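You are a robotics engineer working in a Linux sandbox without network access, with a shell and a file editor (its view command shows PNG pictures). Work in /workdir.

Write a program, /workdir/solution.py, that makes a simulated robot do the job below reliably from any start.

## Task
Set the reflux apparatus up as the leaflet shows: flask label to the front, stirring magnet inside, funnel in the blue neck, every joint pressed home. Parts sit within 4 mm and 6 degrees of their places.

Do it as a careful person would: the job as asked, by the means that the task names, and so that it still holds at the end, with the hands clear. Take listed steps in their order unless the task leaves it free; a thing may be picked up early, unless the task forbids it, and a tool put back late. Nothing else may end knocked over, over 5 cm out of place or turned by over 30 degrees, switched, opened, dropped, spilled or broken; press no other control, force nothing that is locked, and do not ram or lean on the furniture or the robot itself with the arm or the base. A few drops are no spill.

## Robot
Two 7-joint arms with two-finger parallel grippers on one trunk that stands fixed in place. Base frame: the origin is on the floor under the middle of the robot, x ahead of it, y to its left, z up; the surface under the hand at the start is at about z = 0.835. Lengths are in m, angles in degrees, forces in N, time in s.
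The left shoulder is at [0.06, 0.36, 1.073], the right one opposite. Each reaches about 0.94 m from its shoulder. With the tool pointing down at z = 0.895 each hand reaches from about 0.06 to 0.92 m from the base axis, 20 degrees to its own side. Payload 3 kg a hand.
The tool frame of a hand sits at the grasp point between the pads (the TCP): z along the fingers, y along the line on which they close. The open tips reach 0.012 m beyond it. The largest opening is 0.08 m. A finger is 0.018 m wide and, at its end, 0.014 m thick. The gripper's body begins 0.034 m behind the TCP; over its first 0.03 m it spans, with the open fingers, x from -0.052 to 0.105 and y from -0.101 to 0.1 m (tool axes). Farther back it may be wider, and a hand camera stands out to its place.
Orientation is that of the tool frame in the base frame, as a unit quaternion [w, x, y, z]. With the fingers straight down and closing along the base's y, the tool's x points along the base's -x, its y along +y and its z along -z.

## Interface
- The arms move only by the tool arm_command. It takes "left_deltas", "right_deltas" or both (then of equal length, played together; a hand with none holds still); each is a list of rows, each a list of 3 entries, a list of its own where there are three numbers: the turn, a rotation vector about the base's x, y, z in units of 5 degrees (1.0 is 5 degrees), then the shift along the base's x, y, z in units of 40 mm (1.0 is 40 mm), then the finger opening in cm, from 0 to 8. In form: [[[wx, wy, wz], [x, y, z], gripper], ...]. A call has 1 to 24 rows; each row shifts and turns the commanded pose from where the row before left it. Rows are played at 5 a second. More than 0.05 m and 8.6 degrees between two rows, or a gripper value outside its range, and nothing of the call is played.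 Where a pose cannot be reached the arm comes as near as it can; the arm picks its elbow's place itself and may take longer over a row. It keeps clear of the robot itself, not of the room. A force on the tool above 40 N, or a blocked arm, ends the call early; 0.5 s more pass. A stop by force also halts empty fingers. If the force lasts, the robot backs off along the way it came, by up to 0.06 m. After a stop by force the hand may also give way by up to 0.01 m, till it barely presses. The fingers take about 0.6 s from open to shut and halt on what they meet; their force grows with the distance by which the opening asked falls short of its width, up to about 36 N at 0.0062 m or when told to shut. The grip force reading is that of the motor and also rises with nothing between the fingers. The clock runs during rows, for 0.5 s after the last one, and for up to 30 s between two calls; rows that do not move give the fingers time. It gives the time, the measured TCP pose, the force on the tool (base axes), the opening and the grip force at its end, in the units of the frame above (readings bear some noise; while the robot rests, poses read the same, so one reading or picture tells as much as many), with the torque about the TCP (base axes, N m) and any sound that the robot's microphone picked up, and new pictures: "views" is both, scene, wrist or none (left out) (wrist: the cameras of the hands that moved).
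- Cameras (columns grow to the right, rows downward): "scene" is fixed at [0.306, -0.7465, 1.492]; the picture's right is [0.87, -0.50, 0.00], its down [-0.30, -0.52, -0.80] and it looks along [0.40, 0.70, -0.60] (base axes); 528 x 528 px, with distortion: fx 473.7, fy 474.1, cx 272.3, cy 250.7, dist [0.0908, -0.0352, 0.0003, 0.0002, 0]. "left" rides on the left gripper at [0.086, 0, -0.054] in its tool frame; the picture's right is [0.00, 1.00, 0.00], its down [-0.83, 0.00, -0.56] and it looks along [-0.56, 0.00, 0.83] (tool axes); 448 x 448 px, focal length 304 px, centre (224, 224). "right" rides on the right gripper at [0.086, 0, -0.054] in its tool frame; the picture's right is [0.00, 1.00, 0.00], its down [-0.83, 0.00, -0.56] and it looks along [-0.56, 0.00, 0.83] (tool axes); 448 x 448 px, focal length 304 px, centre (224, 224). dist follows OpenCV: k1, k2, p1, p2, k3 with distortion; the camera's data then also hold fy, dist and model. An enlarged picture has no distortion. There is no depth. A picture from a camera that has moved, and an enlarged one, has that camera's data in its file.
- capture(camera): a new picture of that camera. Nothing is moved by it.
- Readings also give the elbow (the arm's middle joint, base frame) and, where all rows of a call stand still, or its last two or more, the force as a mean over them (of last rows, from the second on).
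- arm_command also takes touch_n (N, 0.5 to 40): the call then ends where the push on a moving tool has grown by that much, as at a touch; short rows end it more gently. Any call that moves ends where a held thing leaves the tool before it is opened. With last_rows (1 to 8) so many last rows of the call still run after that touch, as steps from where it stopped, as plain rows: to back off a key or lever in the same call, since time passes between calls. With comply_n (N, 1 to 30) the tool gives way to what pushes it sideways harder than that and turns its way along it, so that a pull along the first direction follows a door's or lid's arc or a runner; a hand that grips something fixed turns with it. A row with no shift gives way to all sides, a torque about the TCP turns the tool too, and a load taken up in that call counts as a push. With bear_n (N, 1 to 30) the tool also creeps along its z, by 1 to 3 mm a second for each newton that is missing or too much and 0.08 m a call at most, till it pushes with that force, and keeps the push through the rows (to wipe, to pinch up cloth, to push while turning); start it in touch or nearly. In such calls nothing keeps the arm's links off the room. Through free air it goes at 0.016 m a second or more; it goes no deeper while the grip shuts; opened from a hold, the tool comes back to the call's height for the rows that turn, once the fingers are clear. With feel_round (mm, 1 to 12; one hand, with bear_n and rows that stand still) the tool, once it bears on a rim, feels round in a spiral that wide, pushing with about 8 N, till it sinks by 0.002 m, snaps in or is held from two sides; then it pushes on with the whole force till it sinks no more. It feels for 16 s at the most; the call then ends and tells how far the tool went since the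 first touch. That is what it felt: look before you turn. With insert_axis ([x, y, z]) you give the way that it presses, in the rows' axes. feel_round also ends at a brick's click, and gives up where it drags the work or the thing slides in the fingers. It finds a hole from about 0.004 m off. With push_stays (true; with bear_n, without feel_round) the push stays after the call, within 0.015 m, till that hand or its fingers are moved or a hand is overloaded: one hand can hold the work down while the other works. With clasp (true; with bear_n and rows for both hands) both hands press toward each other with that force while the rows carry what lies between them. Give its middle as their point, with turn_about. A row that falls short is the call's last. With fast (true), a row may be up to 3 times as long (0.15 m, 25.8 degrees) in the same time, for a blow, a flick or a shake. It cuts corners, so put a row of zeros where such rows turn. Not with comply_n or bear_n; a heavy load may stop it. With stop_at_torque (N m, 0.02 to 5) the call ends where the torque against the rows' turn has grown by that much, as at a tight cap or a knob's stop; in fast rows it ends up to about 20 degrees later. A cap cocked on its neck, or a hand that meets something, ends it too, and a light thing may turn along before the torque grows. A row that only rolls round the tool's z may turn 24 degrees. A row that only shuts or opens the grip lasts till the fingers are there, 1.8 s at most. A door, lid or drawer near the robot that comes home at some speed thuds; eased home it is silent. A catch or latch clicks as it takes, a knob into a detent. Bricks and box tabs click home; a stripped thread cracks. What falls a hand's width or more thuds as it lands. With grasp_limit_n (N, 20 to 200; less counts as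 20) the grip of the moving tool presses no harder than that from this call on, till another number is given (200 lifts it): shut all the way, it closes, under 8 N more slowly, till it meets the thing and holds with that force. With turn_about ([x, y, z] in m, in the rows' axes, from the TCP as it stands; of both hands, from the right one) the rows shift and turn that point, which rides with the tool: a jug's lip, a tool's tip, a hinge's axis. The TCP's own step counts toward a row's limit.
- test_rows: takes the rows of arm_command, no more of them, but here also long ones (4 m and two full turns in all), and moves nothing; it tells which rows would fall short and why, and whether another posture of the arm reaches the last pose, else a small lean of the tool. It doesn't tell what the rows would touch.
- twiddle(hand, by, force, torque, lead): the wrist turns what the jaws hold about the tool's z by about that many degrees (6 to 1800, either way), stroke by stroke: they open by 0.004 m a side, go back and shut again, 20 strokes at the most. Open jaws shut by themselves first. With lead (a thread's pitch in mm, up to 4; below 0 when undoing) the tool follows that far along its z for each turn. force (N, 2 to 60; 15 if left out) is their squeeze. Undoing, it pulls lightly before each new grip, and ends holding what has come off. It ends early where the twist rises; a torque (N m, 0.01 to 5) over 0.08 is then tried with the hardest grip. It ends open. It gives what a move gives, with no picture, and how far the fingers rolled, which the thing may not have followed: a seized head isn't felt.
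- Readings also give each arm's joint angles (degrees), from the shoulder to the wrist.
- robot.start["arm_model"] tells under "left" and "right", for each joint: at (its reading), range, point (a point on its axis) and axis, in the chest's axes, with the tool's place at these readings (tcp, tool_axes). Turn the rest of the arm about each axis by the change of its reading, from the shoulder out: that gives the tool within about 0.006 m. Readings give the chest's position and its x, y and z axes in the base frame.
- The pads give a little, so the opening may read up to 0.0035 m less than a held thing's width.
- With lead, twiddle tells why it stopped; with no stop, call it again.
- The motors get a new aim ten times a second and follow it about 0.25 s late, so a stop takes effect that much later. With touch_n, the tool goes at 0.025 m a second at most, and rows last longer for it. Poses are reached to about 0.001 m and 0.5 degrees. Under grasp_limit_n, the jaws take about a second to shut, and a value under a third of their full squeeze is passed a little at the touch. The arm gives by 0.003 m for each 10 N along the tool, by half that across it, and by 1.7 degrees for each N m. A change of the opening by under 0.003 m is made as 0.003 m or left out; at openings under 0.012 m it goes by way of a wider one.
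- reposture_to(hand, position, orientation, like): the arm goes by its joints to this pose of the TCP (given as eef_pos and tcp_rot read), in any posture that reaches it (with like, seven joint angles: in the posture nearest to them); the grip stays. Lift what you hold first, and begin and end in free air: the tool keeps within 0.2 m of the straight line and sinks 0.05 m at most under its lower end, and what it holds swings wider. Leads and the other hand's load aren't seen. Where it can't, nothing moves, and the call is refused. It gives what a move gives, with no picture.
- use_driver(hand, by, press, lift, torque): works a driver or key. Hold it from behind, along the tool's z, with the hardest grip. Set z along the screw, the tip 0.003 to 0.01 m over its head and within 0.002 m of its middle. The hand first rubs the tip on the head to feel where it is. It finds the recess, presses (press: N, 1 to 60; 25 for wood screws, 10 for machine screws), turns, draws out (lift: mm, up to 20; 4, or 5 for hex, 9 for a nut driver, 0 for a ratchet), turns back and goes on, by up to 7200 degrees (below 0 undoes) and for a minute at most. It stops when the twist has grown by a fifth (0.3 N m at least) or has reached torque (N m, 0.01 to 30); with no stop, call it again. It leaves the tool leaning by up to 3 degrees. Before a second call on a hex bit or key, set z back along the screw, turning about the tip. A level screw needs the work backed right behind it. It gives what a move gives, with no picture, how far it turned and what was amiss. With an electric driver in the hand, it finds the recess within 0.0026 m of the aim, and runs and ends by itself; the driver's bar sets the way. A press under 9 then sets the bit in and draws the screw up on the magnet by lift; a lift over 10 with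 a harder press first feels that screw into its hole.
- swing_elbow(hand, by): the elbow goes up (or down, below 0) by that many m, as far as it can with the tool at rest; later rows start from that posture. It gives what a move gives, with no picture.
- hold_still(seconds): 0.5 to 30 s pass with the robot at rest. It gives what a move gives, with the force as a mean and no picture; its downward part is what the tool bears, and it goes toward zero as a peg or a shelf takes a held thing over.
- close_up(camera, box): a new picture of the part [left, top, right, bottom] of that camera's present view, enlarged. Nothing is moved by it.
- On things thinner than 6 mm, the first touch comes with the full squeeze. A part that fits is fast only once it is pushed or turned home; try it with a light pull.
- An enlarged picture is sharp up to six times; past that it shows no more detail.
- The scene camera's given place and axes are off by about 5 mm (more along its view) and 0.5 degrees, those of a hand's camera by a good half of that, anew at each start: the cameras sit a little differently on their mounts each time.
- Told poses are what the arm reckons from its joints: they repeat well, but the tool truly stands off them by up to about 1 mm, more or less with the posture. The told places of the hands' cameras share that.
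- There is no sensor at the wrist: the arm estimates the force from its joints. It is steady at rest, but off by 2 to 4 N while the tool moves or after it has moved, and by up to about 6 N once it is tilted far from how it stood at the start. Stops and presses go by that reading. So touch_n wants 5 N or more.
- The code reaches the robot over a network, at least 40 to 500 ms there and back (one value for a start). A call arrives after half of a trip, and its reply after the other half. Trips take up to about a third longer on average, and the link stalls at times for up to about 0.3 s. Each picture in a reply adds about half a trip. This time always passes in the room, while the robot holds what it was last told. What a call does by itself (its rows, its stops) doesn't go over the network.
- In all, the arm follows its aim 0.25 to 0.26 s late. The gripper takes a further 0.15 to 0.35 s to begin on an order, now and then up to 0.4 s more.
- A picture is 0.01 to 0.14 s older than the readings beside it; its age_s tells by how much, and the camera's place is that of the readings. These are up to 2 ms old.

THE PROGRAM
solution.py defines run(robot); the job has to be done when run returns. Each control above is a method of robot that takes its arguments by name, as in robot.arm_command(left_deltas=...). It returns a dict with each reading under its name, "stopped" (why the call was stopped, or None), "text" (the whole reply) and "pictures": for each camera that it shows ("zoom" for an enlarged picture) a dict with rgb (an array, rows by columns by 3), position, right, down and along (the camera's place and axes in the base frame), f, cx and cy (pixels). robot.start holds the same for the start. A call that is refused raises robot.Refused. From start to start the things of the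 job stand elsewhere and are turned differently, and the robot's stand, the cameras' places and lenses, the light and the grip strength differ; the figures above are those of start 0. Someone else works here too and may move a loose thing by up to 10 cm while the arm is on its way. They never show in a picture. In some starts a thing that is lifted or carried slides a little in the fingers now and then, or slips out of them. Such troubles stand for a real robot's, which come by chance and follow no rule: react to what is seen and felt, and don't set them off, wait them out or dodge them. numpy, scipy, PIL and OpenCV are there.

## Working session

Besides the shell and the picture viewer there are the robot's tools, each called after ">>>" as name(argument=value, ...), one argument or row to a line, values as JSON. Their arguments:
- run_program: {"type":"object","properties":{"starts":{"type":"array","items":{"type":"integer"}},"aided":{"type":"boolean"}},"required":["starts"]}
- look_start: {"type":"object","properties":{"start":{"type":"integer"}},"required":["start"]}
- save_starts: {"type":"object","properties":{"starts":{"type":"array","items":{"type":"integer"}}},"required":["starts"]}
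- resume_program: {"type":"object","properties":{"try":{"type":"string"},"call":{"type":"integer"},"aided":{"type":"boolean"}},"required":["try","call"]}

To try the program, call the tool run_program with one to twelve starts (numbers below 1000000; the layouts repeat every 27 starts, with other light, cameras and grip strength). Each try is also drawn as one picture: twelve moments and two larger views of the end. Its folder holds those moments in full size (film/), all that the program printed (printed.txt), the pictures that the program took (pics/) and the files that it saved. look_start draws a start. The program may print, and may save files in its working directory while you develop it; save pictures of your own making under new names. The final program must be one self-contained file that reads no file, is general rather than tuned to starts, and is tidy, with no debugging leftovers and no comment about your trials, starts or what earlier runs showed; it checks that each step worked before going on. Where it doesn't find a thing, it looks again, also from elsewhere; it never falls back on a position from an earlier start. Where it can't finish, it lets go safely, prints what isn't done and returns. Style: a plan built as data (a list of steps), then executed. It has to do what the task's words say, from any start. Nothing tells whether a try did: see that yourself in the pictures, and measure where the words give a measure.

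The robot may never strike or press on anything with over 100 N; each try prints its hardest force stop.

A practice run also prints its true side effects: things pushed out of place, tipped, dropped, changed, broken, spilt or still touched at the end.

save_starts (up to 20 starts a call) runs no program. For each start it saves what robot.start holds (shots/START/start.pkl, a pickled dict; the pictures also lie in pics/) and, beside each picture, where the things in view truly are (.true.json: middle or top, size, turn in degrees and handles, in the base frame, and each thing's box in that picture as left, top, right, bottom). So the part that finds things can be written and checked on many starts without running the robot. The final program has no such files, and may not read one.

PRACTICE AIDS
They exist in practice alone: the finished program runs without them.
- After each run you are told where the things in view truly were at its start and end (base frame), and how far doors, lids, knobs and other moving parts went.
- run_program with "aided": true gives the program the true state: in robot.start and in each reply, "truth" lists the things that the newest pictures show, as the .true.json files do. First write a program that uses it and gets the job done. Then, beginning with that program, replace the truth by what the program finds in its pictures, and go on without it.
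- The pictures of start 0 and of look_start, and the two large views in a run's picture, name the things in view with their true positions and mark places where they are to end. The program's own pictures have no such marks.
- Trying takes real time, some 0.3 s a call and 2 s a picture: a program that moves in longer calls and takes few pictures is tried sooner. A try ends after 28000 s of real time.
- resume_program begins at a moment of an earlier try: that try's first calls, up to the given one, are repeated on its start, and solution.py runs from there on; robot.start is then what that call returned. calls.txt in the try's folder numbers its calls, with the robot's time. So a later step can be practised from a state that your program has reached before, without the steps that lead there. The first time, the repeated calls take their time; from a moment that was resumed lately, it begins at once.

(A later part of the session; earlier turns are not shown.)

```bash
cd /workdir && cat src/h_rig.py src/i_bench.py
```

```text
# ---------------------------------------------------------------- the robot

OPEN = 0.08
FINGER_BOXES = ([10, 290, 160, 440], [288, 290, 438, 440])


class Trouble(Exception):
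    """Something did not go as planned; the step may be tried again."""


class NoWay(Trouble):
    """An arm cannot get to a pose; nothing has been touched."""


class Replan(Trouble):
    """A closer look has shown that the move has to be planned anew."""

    def __str__(self):
        return "the plan no longer fits"


class Rig:
    """The robot's readings, cameras and plain motions. It counts the joints that snap home and those that pop."""

    def __init__(self, robot):
        self.robot, self.readings = robot, dict(robot.start)
        self.arms = {hand: Arm(robot.start, hand) for hand in HANDS}
        self.lenses = {hand: Lens() for hand in HANDS}
        self.aim = {hand: self.tool(hand) for hand in HANDS}
        self.jaws = {hand: OPEN for hand in HANDS}
        self.locked = 0

    def call(self, control, **arguments):
        try:
            reply = getattr(self.robot, control)(**arguments)
        except self.robot.Refused as refusal:
            raise NoWay(f"{control} was refused ({refusal})") from refusal
        self.readings.update(reply)
        sounds = str(reply.get("heard"))
        self.locked += sounds.count("snap") - sounds.count("pop")
        return reply

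    def tool(self, hand):
        w, x, y, z = self.readings[hand + "_tcp_rot"]
        return frame(Rotation.from_quat([x, y, z, w]).as_matrix(), self.readings[hand + "_eef_pos"])

    def joints(self, hand):
        return np.array(self.readings[hand + "_joint angles"], float)

    def width(self, hand):
        return self.readings[hand + "_grip_width"]

    def load(self, hand):
        """The force and the torque on the tool."""
        return np.array([self.readings[hand + "_ft_force"], self.readings[hand + "_moment"]], float)

    def body(self, hand):
        """One arm and its hand as things to keep clear of."""
        return {hand + " arm": (Balls(*self.arms[hand].balls(self.joints(hand))), np.eye(4)),
                hand + " hand": (hand_shape(2 * round(self.width(hand) / MM / 2)), self.tool(hand))}

    def move(self, hand, goal, step=0.02, rest=0, **options):
        """Move the tool in a straight line, by so far in a row, and then rest for some rows. Gives the last reply."""
        start = self.aim[hand]
        distance, angle = separation(start, goal)
        count = int(max(1, np.ceil(distance / step), np.ceil(angle / (200 * step))))
        spin = np.degrees(rotvec(goal[:3, :3] @ start[:3, :3].T)) / 5 / count
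        shift = (goal[:3, 3] - start[:3, 3]) / 0.04 / count
        rows = [[spin.tolist(), shift.tolist(), self.jaws[hand] * 100]] * count + self.still(hand) * rest
        for first in range(0, len(rows), 24):
            reply = self.call("arm_command", **{hand + "_deltas": rows[first:first + 24]}, **options)
            if reply["stopped"]:
                self.aim[hand] = self.tool(hand)
                return reply
        self.aim[hand] = goal
        return reply

    def still(self, hand):
        return [[[0, 0, 0], [0, 0, 0], self.jaws[hand] * 100]]

    def grip(self, hand, opening, **options):
        """Open or shut the fingers and give their opening."""
        self.jaws[hand] = float(np.clip(opening, 0, OPEN))
        self.call("arm_command", **{hand + "_deltas": self.still(hand) * 4}, **options)
        return self.width(hand)

    def sink(self, hand, goal, point):
        """Go down to a pose in short steps, each of which sets right how far a point of the tool has strayed."""
        lead = np.zeros(3)
        for height in np.multiply((8, 4, 0, 3, 0, 3, 0), MM):
            step = shifted(goal, height * EZ)
            self.move(hand, shifted(step, lead), 0.006, rest=1)
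            error = (apply(step, point) - apply(self.tool(hand), point)) * (1, 1, 0)
            if height == 0 and np.linalg.norm(error) < 0.5 * MM:
                return
            lead = np.clip(lead + 0.8 * error, -3 * MM, 3 * MM)

    def give_way(self, hand, idle, drop, **options):
        """Go down by so much, and yield to the side load by which the tool's load differs from the idle one."""
        force, torque = (self.load(hand) - idle) * (1, 1, 0)
        force, torque = (unit(load + 1e-9) * np.clip(np.linalg.norm(load) - noise, 0, most)
                         for load, noise, most in ((force, 0.3, 5), (torque, 0.06, 0.6)))
        goal = turned_about(self.aim[hand], turn(torque + 1e-12, 0.8 * np.linalg.norm(torque)), self.aim[hand][:3, 3])
        return self.move(hand, shifted(goal, 0.4 * MM * force - drop * EZ), 0.006, rest=2, **options)

    def relax(self, hand):
        """Take the load off the tool."""
        self.move(hand, self.tool(hand), 0.01, rest=1)

    def travel(self, hand, path, goal):
        """Follow a path of postures by the joints, in legs that keep close to it, and end at the goal."""
        arm, at = self.arms[hand], 0
        while at < len(path) - 1:
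            to = at + 1
            while to < len(path) - 1 and self.straight(arm, path[at:to + 2]):
                to += 1
            pose = goal if to == len(path) - 1 else arm.pose(path[to])
            reply = self.call("reposture_to", hand=hand, position=pose[:3, 3].tolist(), like=path[to].tolist(),
                              orientation=np.roll(Rotation.from_matrix(pose[:3, :3]).as_quat(), 1).tolist())
            self.aim[hand] = self.tool(hand) if reply["stopped"] else pose
            if reply["stopped"]:
                raise Trouble(f"the {hand} arm was stopped on its way ({reply['stopped']})")
            at = to

    @staticmethod
    def straight(arm, path):
        """Whether turning the joints evenly from the first posture to the last stays near the ones between."""
        span = path[-1] - path[0]
        even = path[0] + np.clip((path - path[0]) @ span / (span @ span + 1e-9), 0, 1)[:, None] * span
        corners = np.array([(0, 0, 0.05), (0.1, 0.1, -0.06), (0.1, -0.1, -0.06)])
        stray = np.linalg.norm(apply(arm.pose(even), corners) - apply(arm.pose(path), corners), axis=-1)
        return abs(span).max() < 60 and stray.max() < 7 * MM

    def look(self, hand, centre=None, radius=0.0, box=None):
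        """A view from a hand's camera: the whole picture, or a close-up of a box or of a ball in the room."""
        if centre is not None:
            x, y, depth = apply(inverse(self.tool(hand) @ MOUNT), centre)
            half = int(np.clip(304 * radius / max(depth, 0.02), 38, 224))
            u, v = np.clip(np.array([x, y]) * 304 / max(depth, 0.02) + 224, half, 448 - half).astype(int).tolist()
            box = [u - half, v - half, u + half, v + half] if half < 200 else None
        if box:
            picture = self.call("close_up", camera=hand, box=box)["pictures"]["zoom"]
        else:
            picture = self.call("capture", camera=hand)["pictures"][hand]
        fingers = hand_shape(round(self.width(hand) / MM), False), self.tool(hand)
        return View(picture, self.tool(hand)[:3, 3], self.lenses[hand], [fingers, *self.body(OTHER[hand]).values()])

    def calibrate(self, views, close_ups):
        """Find how the hands' cameras truly sit, and set the given views (hand, view) right."""
        for hand in HANDS:
            self.lenses[hand].tcp = find_tcp([view for side, view in views if side == hand], close_ups[hand], self.width(hand))
        for hand, R in find_turns(views, self.lenses).items():
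            self.lenses[hand].turn = R
        for hand, view in views:
            view.pose = self.lenses[hand].pose(view.told_axes, view.tcp)


# ---------------------------------------------------------------- keeping track of things

PARK = {hand: frame(DOWN, (0.40, 0.42 * SIDE[hand], 1.2)) for hand in HANDS}
STATIONS = {hand: [frame(turn(EZ, yaw) @ DOWN, (x, y, 1.14)) for x, y, yaw in stations] for hand, stations in (
    ("right", [(0.56, -0.50, 0), (0.56, -0.22, 0), (0.69, -0.10, -90), (0.70, -0.36, -90), (0.70, -0.40, 0),
               (0.70, -0.58, 90), (0.70, -0.30, 90), (0.69, -0.12, 20)]),
    ("left", [(0.56, 0.27, 0), (0.56, 0.0, 0), (0.69, 0.08, 90), (0.70, 0.22, 0), (0.70, 0.36, -90), (0.69, 0.10, -90)]))}
SURE, PLAUSIBLE, FAINT = 0.42, 0.28, 0.21

Held = collections.namedtuple("Held", "hand name grasp width")


def best_fit(name, T, fit_from):
    """The best fit from a pose or its look-alikes; where that is not sure, a wider search has its say."""
    fits = [fit_from(start, False) for start in variants(name, T)]
    if max(fit.quality for fit in fits) < SURE + 0.1:
        fits += [fit_from(start, True) for start in variants(name, T)]
    return max(fits, key=lambda fit: fit.quality + 0.08 * (fit is fits[0]))


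class Bench:
    """Knows where things are, looks for them again when they have moved, and takes the arms past them."""

    def __init__(self, robot):
        self.rig = Rig(robot)
        self.planner = Planner(self.rig.arms)
        self.world = World()
        self.tower = ["block"]
        self.lost = set()
        self.held = None

    def loose(self):
        return [name for name in PARTS if name in self.world.things and name not in self.tower]

    def middle(self, name):
        return apply(self.world.pose(name), PARTS[name].shape.middle)

    def held_pose(self):
        return self.rig.tool(self.held.hand) @ inverse(self.held.grasp)

    def put(self, name, T):
        """Note a part's pose; the whole tower goes along with any of its parts."""
        if name in self.tower and name in self.world.things:
            change = T @ inverse(self.world.pose(name))
            for other in self.tower:
                self.world.put(other, change @ self.world.pose(other))
        self.world.put(name, T)

    def around(self, hand):
        """All that a hand has to keep clear of."""
        world = self.world.joined(self.rig.body(OTHER[hand]))
        return world.plus(self.held.name, self.held_pose()) if self.held and self.held.hand != hand else world

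    def go(self, hand, tool, q):
        """Take a hand, and what it holds, to a pose with about this posture."""
        load = None
        if self.held and self.held.hand == hand:
            skin = PARTS[self.held.name].shape.skin(0.008)
            load = apply(inverse(self.held.grasp), skin[::1 + len(skin) // 200])
        path = self.planner.route(hand, self.rig.joints(hand), self.rig.arms[hand].follow(q, tool)[0],
                                  self.around(hand).joined(TRUNK), self.rig.width(hand), load)
        if path is None:
            raise NoWay(f"the {hand} hand finds no free way")
        self.rig.travel(hand, path, tool)
        self.rig.move(hand, tool)

    def reach(self, hand, tool):
        """Take a hand to a pose in its easiest posture."""
        (q,), (cost,) = self.planner.postures(hand, self.around(hand), tool[None])
        if not np.isfinite(cost):
            raise NoWay(f"the {hand} hand cannot reach a pose")
        self.go(hand, tool, q)

    def park(self, hand):
        if separation(self.rig.tool(hand), PARK[hand])[0] > 0.02:
            self.reach(hand, PARK[hand])

    def survey(self):
        """Look over the whole counter, set the cameras right and find the room and the parts."""
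        views, close_ups = [], {hand: [] for hand in HANDS}
        for hand, stations in STATIONS.items():
            self.rig.move(OTHER[hand], PARK[OTHER[hand]], 0.04)
            for k, station in enumerate(stations):
                self.rig.move(hand, station, 0.04, rest=1)
                views.append((hand, self.rig.look(hand)))
                close_ups[hand] += [self.rig.look(hand, box=box) for box in FINGER_BOXES if k in (1, 2)]
        self.rig.move(hand, PARK[hand], 0.04)
        self.rig.calibrate(views, close_ups)
        views = [view for _, view in views]
        racks = Search(views, World()).racks()
        if racks.quality < 0.3:
            raise Trouble("the racks are not to be seen")
        self.world = World({name: (shape, racks.pose) for name, shape in FURNITURE.items()})
        self.world.things["leaflet"] = (LEAFLET, Search(views, self.world).leaflet().pose)
        self.lost = set(PARTS)
        self.search(list(PARTS), views)
        self.find_lost()

    def search(self, names, views, last=None):
        """Search views for lost parts. One that shows only faintly stays lost till it shows so again in that place."""
        search = Search(views, self.world.without(*names, *(self.tower if "block" in names else ())))
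        for name in names:
            fit, merit = search.block() if name == "block" else search.part(name, last)
            again = name in self.world.things and alike(PARTS[name], fit.pose, self.world.pose(name), 6 * MM)
            if merit > SURE or (again and merit > FAINT and fit.quality > SURE):
                self.lost.discard(name)
            if name not in self.lost or (merit > FAINT and name not in self.world.things):
                self.put(name, fit.pose)
                search.world.put(name, fit.pose)
                search.explain(name)

    def search_nearby(self):
        """Look for each lost part round the place where it last was."""
        for name in [name for name in PARTS if name in self.lost and name in self.world.things]:
            last, views = self.world.pose(name), []
            for view in self.views_of(self.middle(name) * (1, 1, 0) + (TABLE + 0.03) * EZ):
                views.append(view)
                if len(views) in (3, 6):
                    self.search([name], views, last)
                if name not in self.lost:
                    break

    def find_lost(self):
        """Look for the lost parts nearby, and then all over the counter. What is not found is struck off."""
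        self.search_nearby()
        if self.lost:
            self.world = self.world.without(*(self.lost - {"block"}))
            self.search([name for name in PARTS if name in self.lost], list(self.views_of_all()))
            self.search_nearby()
            self.world, self.lost = self.world.without(*(self.lost - {"block"})), self.lost & {"block"}

    def find(self, name):
        """Make sure that the block and a part are known."""
        self.lost |= {name, "block"} - set(self.world.things) - {self.held and self.held.name}
        self.find_lost()
        if self.lost or not (self.held or name in self.world.things):
            raise Trouble(f"the {'block' if self.lost else name} is not to be found")

    def free_hands(self):
        return [hand for hand in HANDS if not (self.held and self.held.hand == hand)]

    def views_of(self, centre):
        """Up to six views of a place from all round, taken as they are asked for."""
        hand = max(self.free_hands(), key=lambda hand: SIDE[hand] * centre[1])
        if not self.held:
            self.park(OTHER[hand])
        self.rig.grip(hand, OPEN)
        world, taken = self.around(hand), []
        costs, bearings, tools, q = self.planner.viewpoints(hand, centre + 0.03 * np.vstack([np.eye(3), -np.eye(3)[:2]]), world,
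                                                            screens_for(None, world.without(*self.lost)), (0.28, 0.34), (45, 65))
        while len(taken) < 6 and len(costs) and np.isfinite(costs.min()):
            crowding = sum(ramp(abs(wrap(bearings - bearing)), 110, 0) for bearing in taken)
            k = np.argmin(costs + 3 * crowding + 0.004 * abs(q - self.rig.joints(hand)).max(1))
            costs[abs(q - q[k]).max(1) < 25] = np.inf
            with contextlib.suppress(NoWay):
                self.go(hand, tools[k], q[k])
                taken.append(bearings[k])
                yield self.rig.look(hand)

    def views_of_all(self):
        """Views of the whole counter, each from a little beside the survey's station."""
        for hand in self.free_hands():
            if not self.held:
                self.park(OTHER[hand])
            self.rig.grip(hand, OPEN)
            for station in STATIONS[hand]:
                station = shifted(station, self.planner.rng.uniform(-0.03, 0.03, 3))
                if self.around(hand).hand_gap(station[None], OPEN)[0] > 0.018:
                    with contextlib.suppress(NoWay):
                        self.reach(hand, station)
                        yield self.rig.look(hand)

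    def look_at(self, hand, name, T):
        """A close view of a part at a pose."""
        shape = PARTS[name].shape
        return self.rig.look(hand, apply(T, shape.middle), shape.extent + 0.015)

    def confirm(self, hand, name, shift=2.5 * MM, earlier=()):
        """See that a part is where it is thought to be, and note its exact pose; else it is lost. Gives the views."""
        T = self.world.pose(name)
        views = [*earlier, self.look_at(hand, name, T)]
        fit = best_fit(name, T, lambda start, wide: refit(name, start, views, self.world, shift + 4 * MM * wide))
        if fit.quality < FAINT or fit.by_view[-1] < FAINT:
            self.lost.add(name)
            raise Trouble(f"the {name} is not where it was")
        if fit.quality > PLAUSIBLE:
            self.put(name, fit.pose)
        return views

    def fit_held(self, views):
        """Measure how the held part sits between the pads. Gives the fit's quality."""
        hand, name, _, _ = self.held
        T, tool, part = self.held_pose(), self.rig.tool(hand), PARTS[name]
        axes, pivot = axes_from(T[:3, 2], tool[:3, 1]), apply(tool, PAD * EZ)
        roll = roll_error(name, 2.0) if part.period == 360 else max(part.period / 3, 0.01)
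        fit = best_fit(name, T, lambda start, wide: fit_pose(
            part.shape, start, views, np.multiply((1.4, 2.3, 2.3), (1 + 1.5 * wide) * MM), [4.5 + 8 * wide, 1.7 + wide, roll],
            screens_for(name, self.world), axes, apply(inverse(start), pivot)))
        if fit.quality > PLAUSIBLE:
            self.held = self.held._replace(grasp=inverse(fit.pose) @ tool)
        return fit.quality

    def stations(self, name, T, host_top):
        """Pairs of viewpoints from which the other hand sees a held part and its host."""
        hand, shape = OTHER[self.held.hand], PARTS[name].shape
        tip = apply(T, shape.bounds[0] * EZ) if name != "magnet" else T[:3, 3]
        points = np.array([host_top, host_top + 4 * MM * EZ, tip, tip + 8 * MM * EZ, apply(T, shape.middle)])
        world = self.around(hand)
        screens = screens_for(name, world.without(PARTS[name].host, "flask", "block"))
        return self.planner.view_sets(hand, self.rig.joints(hand), points, world, screens)

    def observe(self, name, stations, mouth):
        """Measure with the other hand's camera how the held part stands over its host."""
        hand, host, groups = OTHER[self.held.hand], PARTS[name].host, []
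        shape, T = PARTS[name].shape, self.held_pose()
        low, high = mouth - 0.04 * EZ, apply(T, shape.bounds[1] * EZ)
        radius = max(np.linalg.norm(high - low) / 2 + 0.01, 0.085 * (host in ("block", "flask")))
        for tool, q in stations:
            self.go(hand, tool, q)
            groups.append([self.rig.look(hand, (low + high) / 2, radius)])
            if radius > 0.07 and name != "flask":
                groups[-1].append(self.rig.look(hand, mouth + 0.01 * EZ, 0.035))
        views = [view for group in groups for view in group]
        others = [*screens_for(host, self.world), (shape, T)]
        fit = fit_upright(host, self.world.pose(host), views, others, 3 * MM)
        if fit.quality < FAINT:
            self.lost.add("block")
            raise Trouble(f"the {host} is not where it was")
        self.put(host, fit.pose)
        for group in groups:
            offset = fit_pose(PARTS[host].shape, fit.pose, group[-1:], [MM, MM, 0.01 * MM], 0.01, others,
                              group[0].pose[:3, :3]).pose[:3, 3] - fit.pose[:3, 3]
            for view in group:
                view.pose = shifted(view.pose, -offset)
        return self.fit_held(views) > PLAUSIBLE
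```

```bash
cd /workdir && cat src/g_plan.py
```

```text
# ---------------------------------------------------------------- planning

SLIM, WIDE = 8 * MM, 20 * MM
HOVER = 0.07
RIM_OPENING = 0.045
TRUNK = {"trunk": (Shape().box((-200, -200, 0), (200, 200, 1600), NOTHING), np.eye(4))}

# One way to hold a part at a pose. key is the same for grasps that the part's symmetry makes alike;
# away leads from the tool's pose to where the open hand comes from, and rise to where the part is free.
Hold = collections.namedtuple("Hold", "cost hand key grasp width opening tool q away rise")
Grasps = collections.namedtuple("Grasps", "frames widths costs keys")
Stroke = collections.namedtuple("Stroke", "worth hand tools q")


def round_grasps(name, grips, pitches):
    """For each grasp across a part's axis: the tool's turn, the point between the pads, the width and a cost.

    A thin stem may also be pinched askew; it turns as the pads close.
    """
    for (point, radius), pitch, flip, skew in itertools.product(grips, pitches, (0, 180), (0, 20, -20, 40, -40)):
        lever = np.linalg.norm(point - PARTS[name].shape.middle) * (name != "thermometer")
        if (pitch or not flip) and (skew == 0 or radius < 3 * MM):
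            yield (turn(EX, skew) @ turn(EY, pitch) @ DOWN @ turn(EZ, flip), point,
                   2 * radius + 28 * MM * np.tan(np.radians(abs(skew))),
                   2.0 * lever + 0.3 * (np.hypot(*point[:2]) > 0) + 0.002 * pitch + 0.01 * abs(skew))


def end_grasps(name):
    """The same for the grasps from end to end of a short part."""
    low, high = np.array(PARTS[name].shape.bounds)[:, 2]
    for flip in (90, -90) if high - low < 0.06 else ():
        yield turn(EY, 90) @ DOWN @ turn(EZ, flip), (low + high) / 2 * EZ, high - low, 0.5


@functools.cache
def grasps_of(name, spare=False):
    """The tool frames, in a part's own axes, in which the pads hold it and nothing else of the hand touches it.

    The spare ones are for moving a part that is hard to get at; it cannot be put in its place with them.
    """
    part, rows, rolls = PARTS[name], [], np.arange(0.0, 360, 15)
    if spare:
        kinds = [*round_grasps(name, part.grips, (120, 135)), *round_grasps(name, part.spare, range(50, 131, 20)),
                 *end_grasps(name)]
    else:
        kinds = round_grasps(name, part.grips, range(60, 121, 15) if name == "magnet" else range(0, 106, 15))
    for kind, ((R, point, width, cost), depth) in enumerate(itertools.product(kinds, (0, 3.5, 6.5))):
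        if depth == 0 or (depth < 6 or not spare) and (width < 0.028 or name == "dial"):
            rows += [(frame(r, point - r[:, 2] * (PAD + depth * MM)), width, cost + 0.04 * depth,
                      (spare, kind, roll if part.period == 360 else 0)) for r, roll in zip(turn(EZ, rolls) @ R, rolls)]
    frames, widths, costs, keys = zip(*rows)
    frames, widths, costs = np.array(frames), np.array(widths), np.array(costs)
    fits = np.flatnonzero(World().plus(name, np.eye(4)).hand_gap(frames, widths + 3 * MM, MM) > 0.4 * MM)
    return Grasps(frames[fits], widths[fits], costs[fits], [keys[k] for k in fits])


def squeezed(grasp):
    """The grasp that comes about when the closing pads have turned the part's axis into their plane."""
    closing = grasp[:3, 1]
    if abs(closing[2]) > 0.9:
        return grasp
    level = unit(closing * (1, 1, 0))
    R = turn(np.cross(closing, level) + 1e-12, angle_between(closing, level))
    return turned_about(grasp, R, apply(grasp, 1.5 * PAD * EZ))


def upright_roll(name, T):
    """A pose of a part that may be held at any roll, rolled so that its x axis points upward."""
    return T if PARTS[name].period == 360 else frame(axes_from(T[:3, 2], EZ), T[:3, 3])


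def resting_turns(name, T):
    """The orientations, but for their heading, in which a part that is at a pose may be left on the counter."""
    lying = axes_from(turn(EY, PARTS[name].lying[-1]) @ EZ, EZ)
    roll = angle_about(T[:3, 2], axes_from(T[:3, 2], EZ)[:, 0], T[:3, 0])
    if name in ("funnel", "condenser"):
        rolls = [np.sign(roll) * np.clip(abs(roll), 75, 105)] if abs(T[2, 2]) < 0.35 else [90, -90]
    else:
        rolls = [{"stopper": 22.5, "flask": roll}.get(name, 0)]
    return np.array([*(lying @ turn(EZ, rolls)), *[np.eye(3)] * (name in ("flask", "sleeve"))])


def carried(name, before, after):
    """The least motion that takes a part from one pose to another that looks the same as the second."""
    if PARTS[name].period == 360:
        return after @ inverse(before)
    middle = PARTS[name].shape.middle * EZ
    R = turn(np.cross(before[:3, 2], after[:3, 2]) + 1e-12, angle_between(before[:3, 2], after[:3, 2]))
    return frame(R, apply(after, middle) - R @ apply(before, middle))


def corners(tools):
    """Of a series of poses, the first, the last and those at which the way changes."""
    steps = inverse(tools[:-1]) @ tools[1:]
    return tools[np.r_[True, abs(steps[1:] - steps[:-1]).max((1, 2)) > 0.005, True]]


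def chosen(grasps, keys):
    picked = [k for k, key in enumerate(grasps.keys) if key in keys]
    return Grasps(*(column[picked] for column in grasps[:3]), [grasps.keys[k] for k in picked])


def only(grasp, width):
    return Grasps(grasp[None], np.array([width]), np.zeros(1), [None])


def as_held(name, grasp, width):
    """A grasp that the hand has, turned in each way that the part's symmetry allows."""
    period = PARTS[name].period or 10
    frames = frame(turn(EZ, np.arange(0, 360, period))) @ grasp
    return Grasps(frames, np.full(len(frames), width), np.zeros(len(frames)), [None] * len(frames))


def best_pair(first, second):
    """The cheapest two holds, one of each list, that are the same grasp of the same hand."""
    best = {(hold.hand, hold.key): hold for hold in reversed(second)}
    pairs = [(hold, best[hold.hand, hold.key]) for hold in first if (hold.hand, hold.key) in best]
    return min(pairs, key=lambda pair: pair[0].cost + pair[1].cost, default=None)


class Planner:
    """Grasps, viewpoints and routes that keep the arms clear of what is known."""

    def __init__(self, arms):
        self.arms = arms
        self.rng = np.random.default_rng(2)

    def arm_gap(self, hand, q, world):
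        centres, radii = self.arms[hand].balls(q)
        return world.clearance(centres, radii, 0.04)

    def postures(self, hand, world, tools, offsets=(), least=8 * MM):
        """The easiest posture for each pose from which the tool can also move by each offset, and its cost."""
        arm = self.arms[hand]
        q, cost = arm.postures(tools, 4)
        for offset in (None, *offsets):
            n, k = np.nonzero(np.isfinite(cost))
            there, strain = q[n, k], 0
            if offset is not None:
                there, strain = arm.follow(there, shifted(tools[n], np.broadcast_to(offset, (len(tools), 3))[n]))
            gap = self.arm_gap(hand, there, world)
            cost[n, k] += np.where(gap > least, 0.4 * strain + 0.3 * ramp(gap, 0.04, 0.008), np.inf)
        best = cost.argmin(1)
        return q[np.arange(len(q)), best], cost.min(1)

    def holds(self, name, T, grasps, world, rise, hands=HANDS, least=1.2 * MM):
        """The ways to hold a part at a pose and to raise it from there, the cheapest first."""
        world = world.without(name)
        above, tools = world.without("counter"), T @ grasps.frames
        k = np.flatnonzero((tools[:, 2, 2] < 0.3) & (tools[:, 2, 3] > TABLE) & ((tools @ MOUNT)[:, 2, 3] > TABLE + 0.03))
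        k = k[world.only("counter").hand_gap(tools[k], grasps.widths[k] + WIDE, 2 * MM) > least]
        gap = np.full(len(k), 0.012)
        for height in np.linspace(0, rise, 2 + int(rise / 0.035)):
            gap = np.minimum(gap, above.hand_gap(shifted(tools[k], height * EZ), grasps.widths[k] + SLIM, 0.012))
            k, gap = k[gap > least], gap[gap > least]
        away, opening = np.zeros((len(k), 3)), np.zeros(len(k))
        for (margin, room), upward in itertools.product(((WIDE, 3 * MM), (SLIM, least)), (False, True)):
            todo = np.flatnonzero(opening == 0)
            way = HOVER * (np.tile(EZ, (len(k), 1)) if upward else -tools[k, :3, 2])
            for share in (0, 0.15, 0.3, 0.65, 1):
                poses, openings = shifted(tools[k[todo]], share * way[todo]), grasps.widths[k[todo]] + margin
                free = above.hand_gap(poses, openings, 4 * MM) > np.minimum(gap[todo], room) - 0.1 * MM
                free[free] = World().plus(name, T).hand_gap(poses[free], openings[free], MM) > least - MM
                todo = todo[free]
            away[todo], opening[todo] = way[todo], grasps.widths[k[todo]] + margin
        k, gap, away, opening = (column[opening > 0] for column in (k, gap, away, opening))
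        base = grasps.costs[k] + 0.8 * ramp(gap, 0.012, 0.001) ** 2 + 0.15 * (opening < grasps.widths[k] + WIDE)
        holds = []
        for hand in hands if len(k) else ():
            q, cost = self.postures(hand, world, tools[k], (away, rise * EZ), 5 * MM + 3 * least)
            holds += [Hold(base[i] + 0.6 * cost[i], hand, grasps.keys[k[i]], grasps.frames[k[i]], grasps.widths[k[i]],
                           opening[i], tools[k[i]], q[i], away[i], rise) for i in np.flatnonzero(np.isfinite(cost))]
        return sorted(holds, key=lambda hold: hold.cost)

    def picks(self, name, T, world, grasps=None):
        """The ways to pick a part up from a pose."""
        T = upright_roll(name, T)
        foot = apply(T, PARTS[name].shape.skin(0.008))[:, 2].min()
        rise = 0.035 + max(TABLE + 0.05 - foot, 0) * (0.4 if abs(T[2, 2]) < 0.7 else 1)
        return self.holds(name, T, grasps or grasps_of(name), world, rise)

    def any_free(self, holds, world):
        """Whether one of the better holds keeps well clear of these things."""
        holds = [hold for hold in holds if hold.cost < holds[0].cost + 0.8][:30]
        tools, aways, openings = (np.array([getattr(hold, key) for hold in holds]) for key in ("tool", "away", "opening"))
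        gaps = np.minimum(world.hand_gap(tools, openings, 0.008), world.hand_gap(shifted(tools, aways), openings, 0.008))
        return any(gap > 6 * MM and self.arm_gap(hold.hand, hold.q, world) > 0.02 for gap, hold in zip(gaps, holds))

    def stroke(self, series, world, opening):
        """Of several series of tool poses, the part of one that a hand can best follow from its start."""
        best = None
        for tools, worth in series:
            clear = world.hand_gap(np.r_[[backed(tools[0], HOVER), backed(tools[0], HOVER / 2)], tools], opening, 4 * MM)
            tools = tools[:max(0, np.r_[clear > 2 * MM, False].argmin() - 2)]
            for hand in HANDS if len(tools) > 1 else ():
                (q,), (cost,) = self.postures(hand, world, tools[:1], [-HOVER * tools[0, :3, 2]])
                there = q
                for count, tool in enumerate(tools[1:] if np.isfinite(cost) else (), 2):
                    there, strain = self.arms[hand].follow(there, tool)
                    if strain > 0.8 or self.arm_gap(hand, there, world) < 8 * MM:
                        break
                    cost = max(cost, strain)
                    if best is None or worth[count - 1] - 0.3 * cost > best.worth:
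                        best = Stroke(worth[count - 1] - 0.3 * cost, hand, tools[:count], q)
        return best

    def slides(self, name, T, world):
        """Ways to slide a lying part along its axis and to turn it that end where there is room to take it.

        Each is a series of level frames at the part's thickest place; the shortest come first.
        """
        part, others = PARTS[name], world.without(name, "counter")
        point, radius = max(part.grips, key=lambda grip: (grip[1], -np.linalg.norm(grip[0] - part.shape.middle)))
        start = frame(turn(EZ, heading(T[:3, 2])), apply(T, point))
        skin = part.shape.skin(0.006)
        body = apply(inverse(start) @ T, skin[::1 + len(skin) // 150])
        least = min(others.clearance(apply(start, body)) - 1.5 * MM, 0.0)
        steps = np.array([frame(p=0.01 * EX), frame(p=-0.01 * EX), frame(turn(EZ, 15)), frame(turn(EZ, -15))])
        takes = frame(turn(EZ, [0, 180]) @ DOWN, 7 * MM * EZ)
        paths, seen = [[start]], set()
        for _ in range(26):
            ends = (np.array([path[-1] for path in paths])[:, None] @ steps).reshape(-1, 4, 4)
            fresh = []
            for k, end in enumerate(ends):
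                cell = (*np.rint((end[:2, 3] - start[:2, 3]) / 0.009), round(heading(end[:3, 0] @ start[:3, :3]) / 15) % 24)
                if cell not in seen and on_counter(world, end[:3, 3], min(0.04, edge_gap(world, start[:3, 3]) - MM)):
                    seen.add(cell)
                    fresh.append(k)
            fresh = np.array(fresh, int)
            fresh = fresh[others.clearance(apply(ends[fresh], body), cap=2 * MM) > least]
            if len(fresh) == 0:
                return
            paths = [paths[k // 4] + [ends[k]] for k in fresh]
            room = others.hand_gap((ends[fresh, None] @ takes).reshape(-1, 4, 4), 2 * radius + WIDE, 6 * MM)
            roomy = (room.reshape(-1, 2).max(1) > 5 * MM) & (ends[fresh, 0, 3] < 0.82)
            yield from (shifted(np.array(path), (TABLE + 2 * radius - start[2, 3]) * EZ)
                        for path, fine in zip(paths, roomy) if fine)

    def nudge(self, name, T, world):
        """A stroke of the shut fingertips, pressed on a lying part, that brings it toward a roomier place."""
        best, spins = None, turn(EZ, [90, -90, 60, -60, 120, -120, 30, -30, 150, -150, 0, 180]) @ DOWN
        paths = (path for path in itertools.islice(self.slides(name, T, world), 0, 150, 3)
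                 if self.picks(name, path[-1] @ inverse(path[0]) @ T, world))
        paths = list(itertools.islice(paths, 8))
        for lean, path in itertools.product((0, 12, 24), paths):
            worth = np.linspace(0, 1, len(path)) + (np.arange(len(path)) == len(path) - 1) - 0.01 * lean
            series = [(backed(frame(turn(EY, -lean) @ path[:, :3, :3] @ spin, path[:, :3, 3]), TIP), worth - 0.03 * (k // 2))
                      for k, spin in enumerate(spins)]
            stroke = self.stroke(series, world.without(name), 0)
            if stroke and (best is None or stroke.worth > best.worth):
                best = stroke
            if best and best.worth > 1.2:
                break
        return best

    def haul(self, start, goal, world):
        """A stroke that takes the block by its rim toward a pose."""
        def left(T):
            return np.dot(separation(T, goal), (10, 1 / 60))
        others, series = world.without("block"), []
        skin = PARTS["block"].shape.skin(0.012)
        rims = [frame(turn(EZ, angle)) @ frame(turn(EZ, flip) @ DOWN, (0.056, 0, 0.033))
                for angle in (0, 90, 180, 270) for flip in (90, -90)]
        for end in (goal, frame(start[:3, :3], goal[:3, 3]), blend(frame(start[:3, :3], goal[:3, 3]), goal, 0.3)):
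            poses = np.array([blend(start, end, share) for share in np.linspace(0, 1, 2 + int(8 * left(start)))])
            gaps = others.without("counter").clearance(apply(poses, skin))
            poses = poses[:np.r_[gaps > min(gaps[0] - 2 * MM, 2 * MM), False].argmin()]
            series += [(poses @ rim, [left(start) - left(T) + (left(T) < 0.01) for T in poses]) for rim in rims]
        return self.stroke(series, others, RIM_OPENING)

    def spots(self, name, T, world, hands):
        """Poses in which to put a part down on the counter with room around it, the handiest first."""
        part, room = PARTS[name], world.pose("racks")[:3, 3]
        turns = (turn(EZ, np.arange(0, 360, 30))[:, None] @ resting_turns(name, T)).reshape(-1, 3, 3)
        skin = part.shape.skin(0.008)
        heights = room[2] - (turns @ part.shape.skin(0.003).T)[:, 2].min(1)
        places = room[:2] + grid(-0.04, 0.33, -0.17, 0.7, 0.03)
        others = world.without(name, "counter")
        places = places[others.clearance(np.c_[places, np.full(len(places), TABLE + 0.012)][:, None], cap=0.05) > 0.03]
        origins = np.c_[-(turns @ (part.shape.middle * EZ))[:, :2], heights]
        poses = frame(turns, np.c_[places, np.zeros(len(places))][:, None] + origins).reshape(-1, 4, 4)
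        points = apply(poses, skin[::1 + len(skin) // 120])
        gap = others.clearance(points, cap=0.06)
        inside = edge_gap(world, points).min(1)
        middles = apply(poses, part.shape.middle)
        reach = np.min([np.linalg.norm((middles - self.arms[hand].shoulder)[:, :2], axis=1) for hand in hands], 0)
        cost = (ramp(gap, 0.06, 0.015) + ramp(inside, 0.06, 0.02) + 1.5 * ramp(reach, 0.66, 0.86)
                + 0.1 * self.rng.random(len(poses)))
        uses, picked = collections.Counter(), []
        for k in np.argsort(cost):
            if gap[k] > 0.015 and inside[k] > 0.02 and uses[k % len(turns)] < 4 and all(
                    np.linalg.norm(middles[k] - middles[j]) > 0.08 for j in picked if (j - k) % len(turns) == 0):
                uses[k % len(turns)] += 1
                picked.append(k)
        return [(poses[k], cost[k]) for k in picked]

    def relay(self, name, T, picks, seats, world, future, zones):
        """A hold and a spot to put the part down at, from where it can best go on to one of the seats in the future."""
        def alike(holds):
            return chosen(grasps_of(name, holds[0].key[0]), {hold.key for hold in holds})
        best, found = (np.inf, None, None), 0
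        hands = {hold.hand for hold in picks}
        for pose, cost in self.spots(name, T, world.joined(zones), hands) if picks else ():
            if cost > best[0] or found >= 5:
                break
            first = best_pair(picks, self.holds(name, shifted(pose, 1.5 * MM * EZ), alike(picks), world, 0.05, hands))
            if first:
                second = seats and best_pair(self.picks(name, pose, future, alike(seats)), seats)
                found += bool(second)
                cost += sum(hold.cost for hold in first) + (sum(hold.cost for hold in second) if second else 20)
                best = min(best, (cost, first[0], pose), key=lambda option: option[0])
        return best

    def viewpoints(self, hand, points, world, screens, distances, elevations):
        """Tool poses from which the hand's camera sees the points: costs, bearings, poses and postures."""
        target, cameras, bearings, costs = np.mean(points, 0), [], [], []
        for bearing, elevation in itertools.product(range(0, 360, 15), elevations):
            R = turn(EZ, bearing) @ turn(EY, elevation) @ axes_from(EX, -EY)
            eye = target - distances[0] * R[:, 2]
            hidden = np.mean(first_hits(screens, eye, unit(points - eye))
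                             < np.linalg.norm(points - eye, axis=1) - 4 * MM)
            behind = target + R[:, 2] * (target[2] - TABLE) / -R[2, 2]
            glare = elevation < 10 or not on_counter(world, behind) or np.min(first_hits(
                [world.things[name] for name in ("leaflet", "balance", "racks")], target, R[None, :, 2])) < 9
            if hidden < 0.5:
                for distance, roll in itertools.product(distances, (0, 45, -45, 90, -90, 135, -135, 180)):
                    cameras.append(frame(R @ turn(EZ, roll), target - distance * R[:, 2]))
                    bearings.append(bearing)
                    costs.append(4 * hidden + 0.5 * glare + 2 * (distance - distances[0]))
        tools = np.reshape(cameras, (-1, 4, 4)) @ inverse(MOUNT)
        gap = world.hand_gap(tools, 0.08)
        k = np.flatnonzero(gap > 0.018)
        q, strain = self.postures(hand, world, tools[k])
        fine = np.isfinite(strain)
        return (np.array(costs)[k] + strain)[fine], np.array(bearings)[k][fine], tools[k][fine], q[fine]

    def view_sets(self, hand, q_now, points, world, screens, distances=(0.24, 0.31), elevations=(5, 20, 35, 50)):
        """Pairs of viewpoints that look from well apart, the best first."""
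        costs, bearings, tools, q = self.viewpoints(hand, points, world, screens, distances, elevations)
        k = np.argsort(costs + 0.002 * abs(q - q_now).max(1))[:400]
        costs, bearings, tools, q = costs[k], bearings[k], tools[k], q[k]
        apart = abs(np.sin(np.radians(bearings[:, None] - bearings)))
        total = (costs[:, None] + costs + 2.5 * (1 - apart) + 0.004 * abs(q[:, None] - q).max(2)
                 + 0.002 * abs(q - q_now).max(1)[:, None] + np.where(apart < 0.45, np.inf, 0))
        pairs = []
        while len(pairs) < 6 and total.size and np.isfinite(total.min()):
            i, j = np.unravel_index(total.argmin(), total.shape)
            pairs.append([(tools[i], q[i]), (tools[j], q[j])])
            total[np.ix_(abs(q - q[i]).max(1) < 40, abs(q - q[j]).max(1) < 40)] = np.inf
        return pairs

    def route(self, hand, start, goal, world, opening, load=None):
        """Postures that lead from one posture to another, with the load (points in tool axes) kept low."""
        arm = self.arms[hand]
        point = np.zeros(3) if load is None else load.mean(0)
        ends = apply(arm.pose(np.array([start, goal])), point)
        s = np.linspace(0, 1, int(np.clip(abs(goal - start).max() / 4 + np.linalg.norm(ends[1] - ends[0]) / 0.02, 8, 70)))
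        arch = np.minimum(np.sin(np.pi * s) * 1.8, 1)[:, None]
        eased = (s * s * (3 - 2 * s))[:, None]

        def gaps(q):
            tools = arm.pose(q)
            gap = np.minimum(world.hand_gap(tools, opening), self.arm_gap(hand, q, world.without("trunk")))
            return gap if load is None else np.minimum(gap, world.clearance(apply(tools, load), cap=0.02))

        first, last = gaps(np.array([start, goal])) - 2.5 * MM
        if last < -4 * MM:
            return None
        brink = min(edge_gap(world, ends).min(), 0.03) - 5 * MM if load is not None else -np.inf
        best = (-np.inf, None)
        bulges = [(0, 0, lift) for lift in (0, 0.03, 0.06, 0.1)]
        bulges += [(-back, side, lift) for lift in (0, 0.05, 0.1, 0.16, 0.24) for back in (0, 0.08, 0.16)
                   for side in (0, 0.08 * SIDE[hand], -0.08 * SIDE[hand]) if back or side or lift > 0.1]
        for k, bulge in enumerate(bulges + list(self.rng.uniform((-0.25, -0.2, 0), (0.05, 0.2, 0.3), (80, 3)))):
            swing = self.rng.standard_normal(7) * (0, 0, 20, 0, 35, 25, 35) * (k >= len(bulges))
            share = eased if k else s[:, None]
            q = start + (goal - start) * share + np.sin(np.pi * s)[:, None] * swing
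            q = arm.nudge(q, point, ends[0] + (ends[1] - ends[0]) * share + arch * bulge)
            q[0], q[-1] = start, goal
            track = apply(arm.pose(q), point)
            if abs(np.diff(q, axis=0)).max() > 20 or (k < 60 and edge_gap(world, track).min() < brink):
                continue
            run = np.r_[0, np.cumsum(np.linalg.norm(np.diff(track, axis=0), axis=1))]
            need = np.minimum(0.017, np.minimum(first + 0.15 * run, last + 0.15 * (run[-1] - run)))
            spare = (gaps(q) - need).min()
            if spare >= 0:
                return q
            best = max(best, (spare, q), key=lambda option: option[0])
        return best[1] if best[0] > -6 * MM else None


def first_hits(things, eye, rays):
    """The distance along each ray to the first of the placed shapes."""
    return np.min([shape.cast(apply(inverse(T), eye), rays @ T[:3, :3])[0] for shape, T in things]
                  + [np.full(len(rays), 9.0)], 0)


def edge_gap(world, point):
    """How far a point lies within the counter's edges."""
    x, y = np.moveaxis(point[..., :2] - world.pose("racks")[:2, 3], -1, 0)
    return np.min([x - COUNTER_FRONT, 0.5 - x, y - COUNTER_END, 1.2 - y], 0)


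def on_counter(world, point, margin=0.0):
    return edge_gap(world, point) > margin
```

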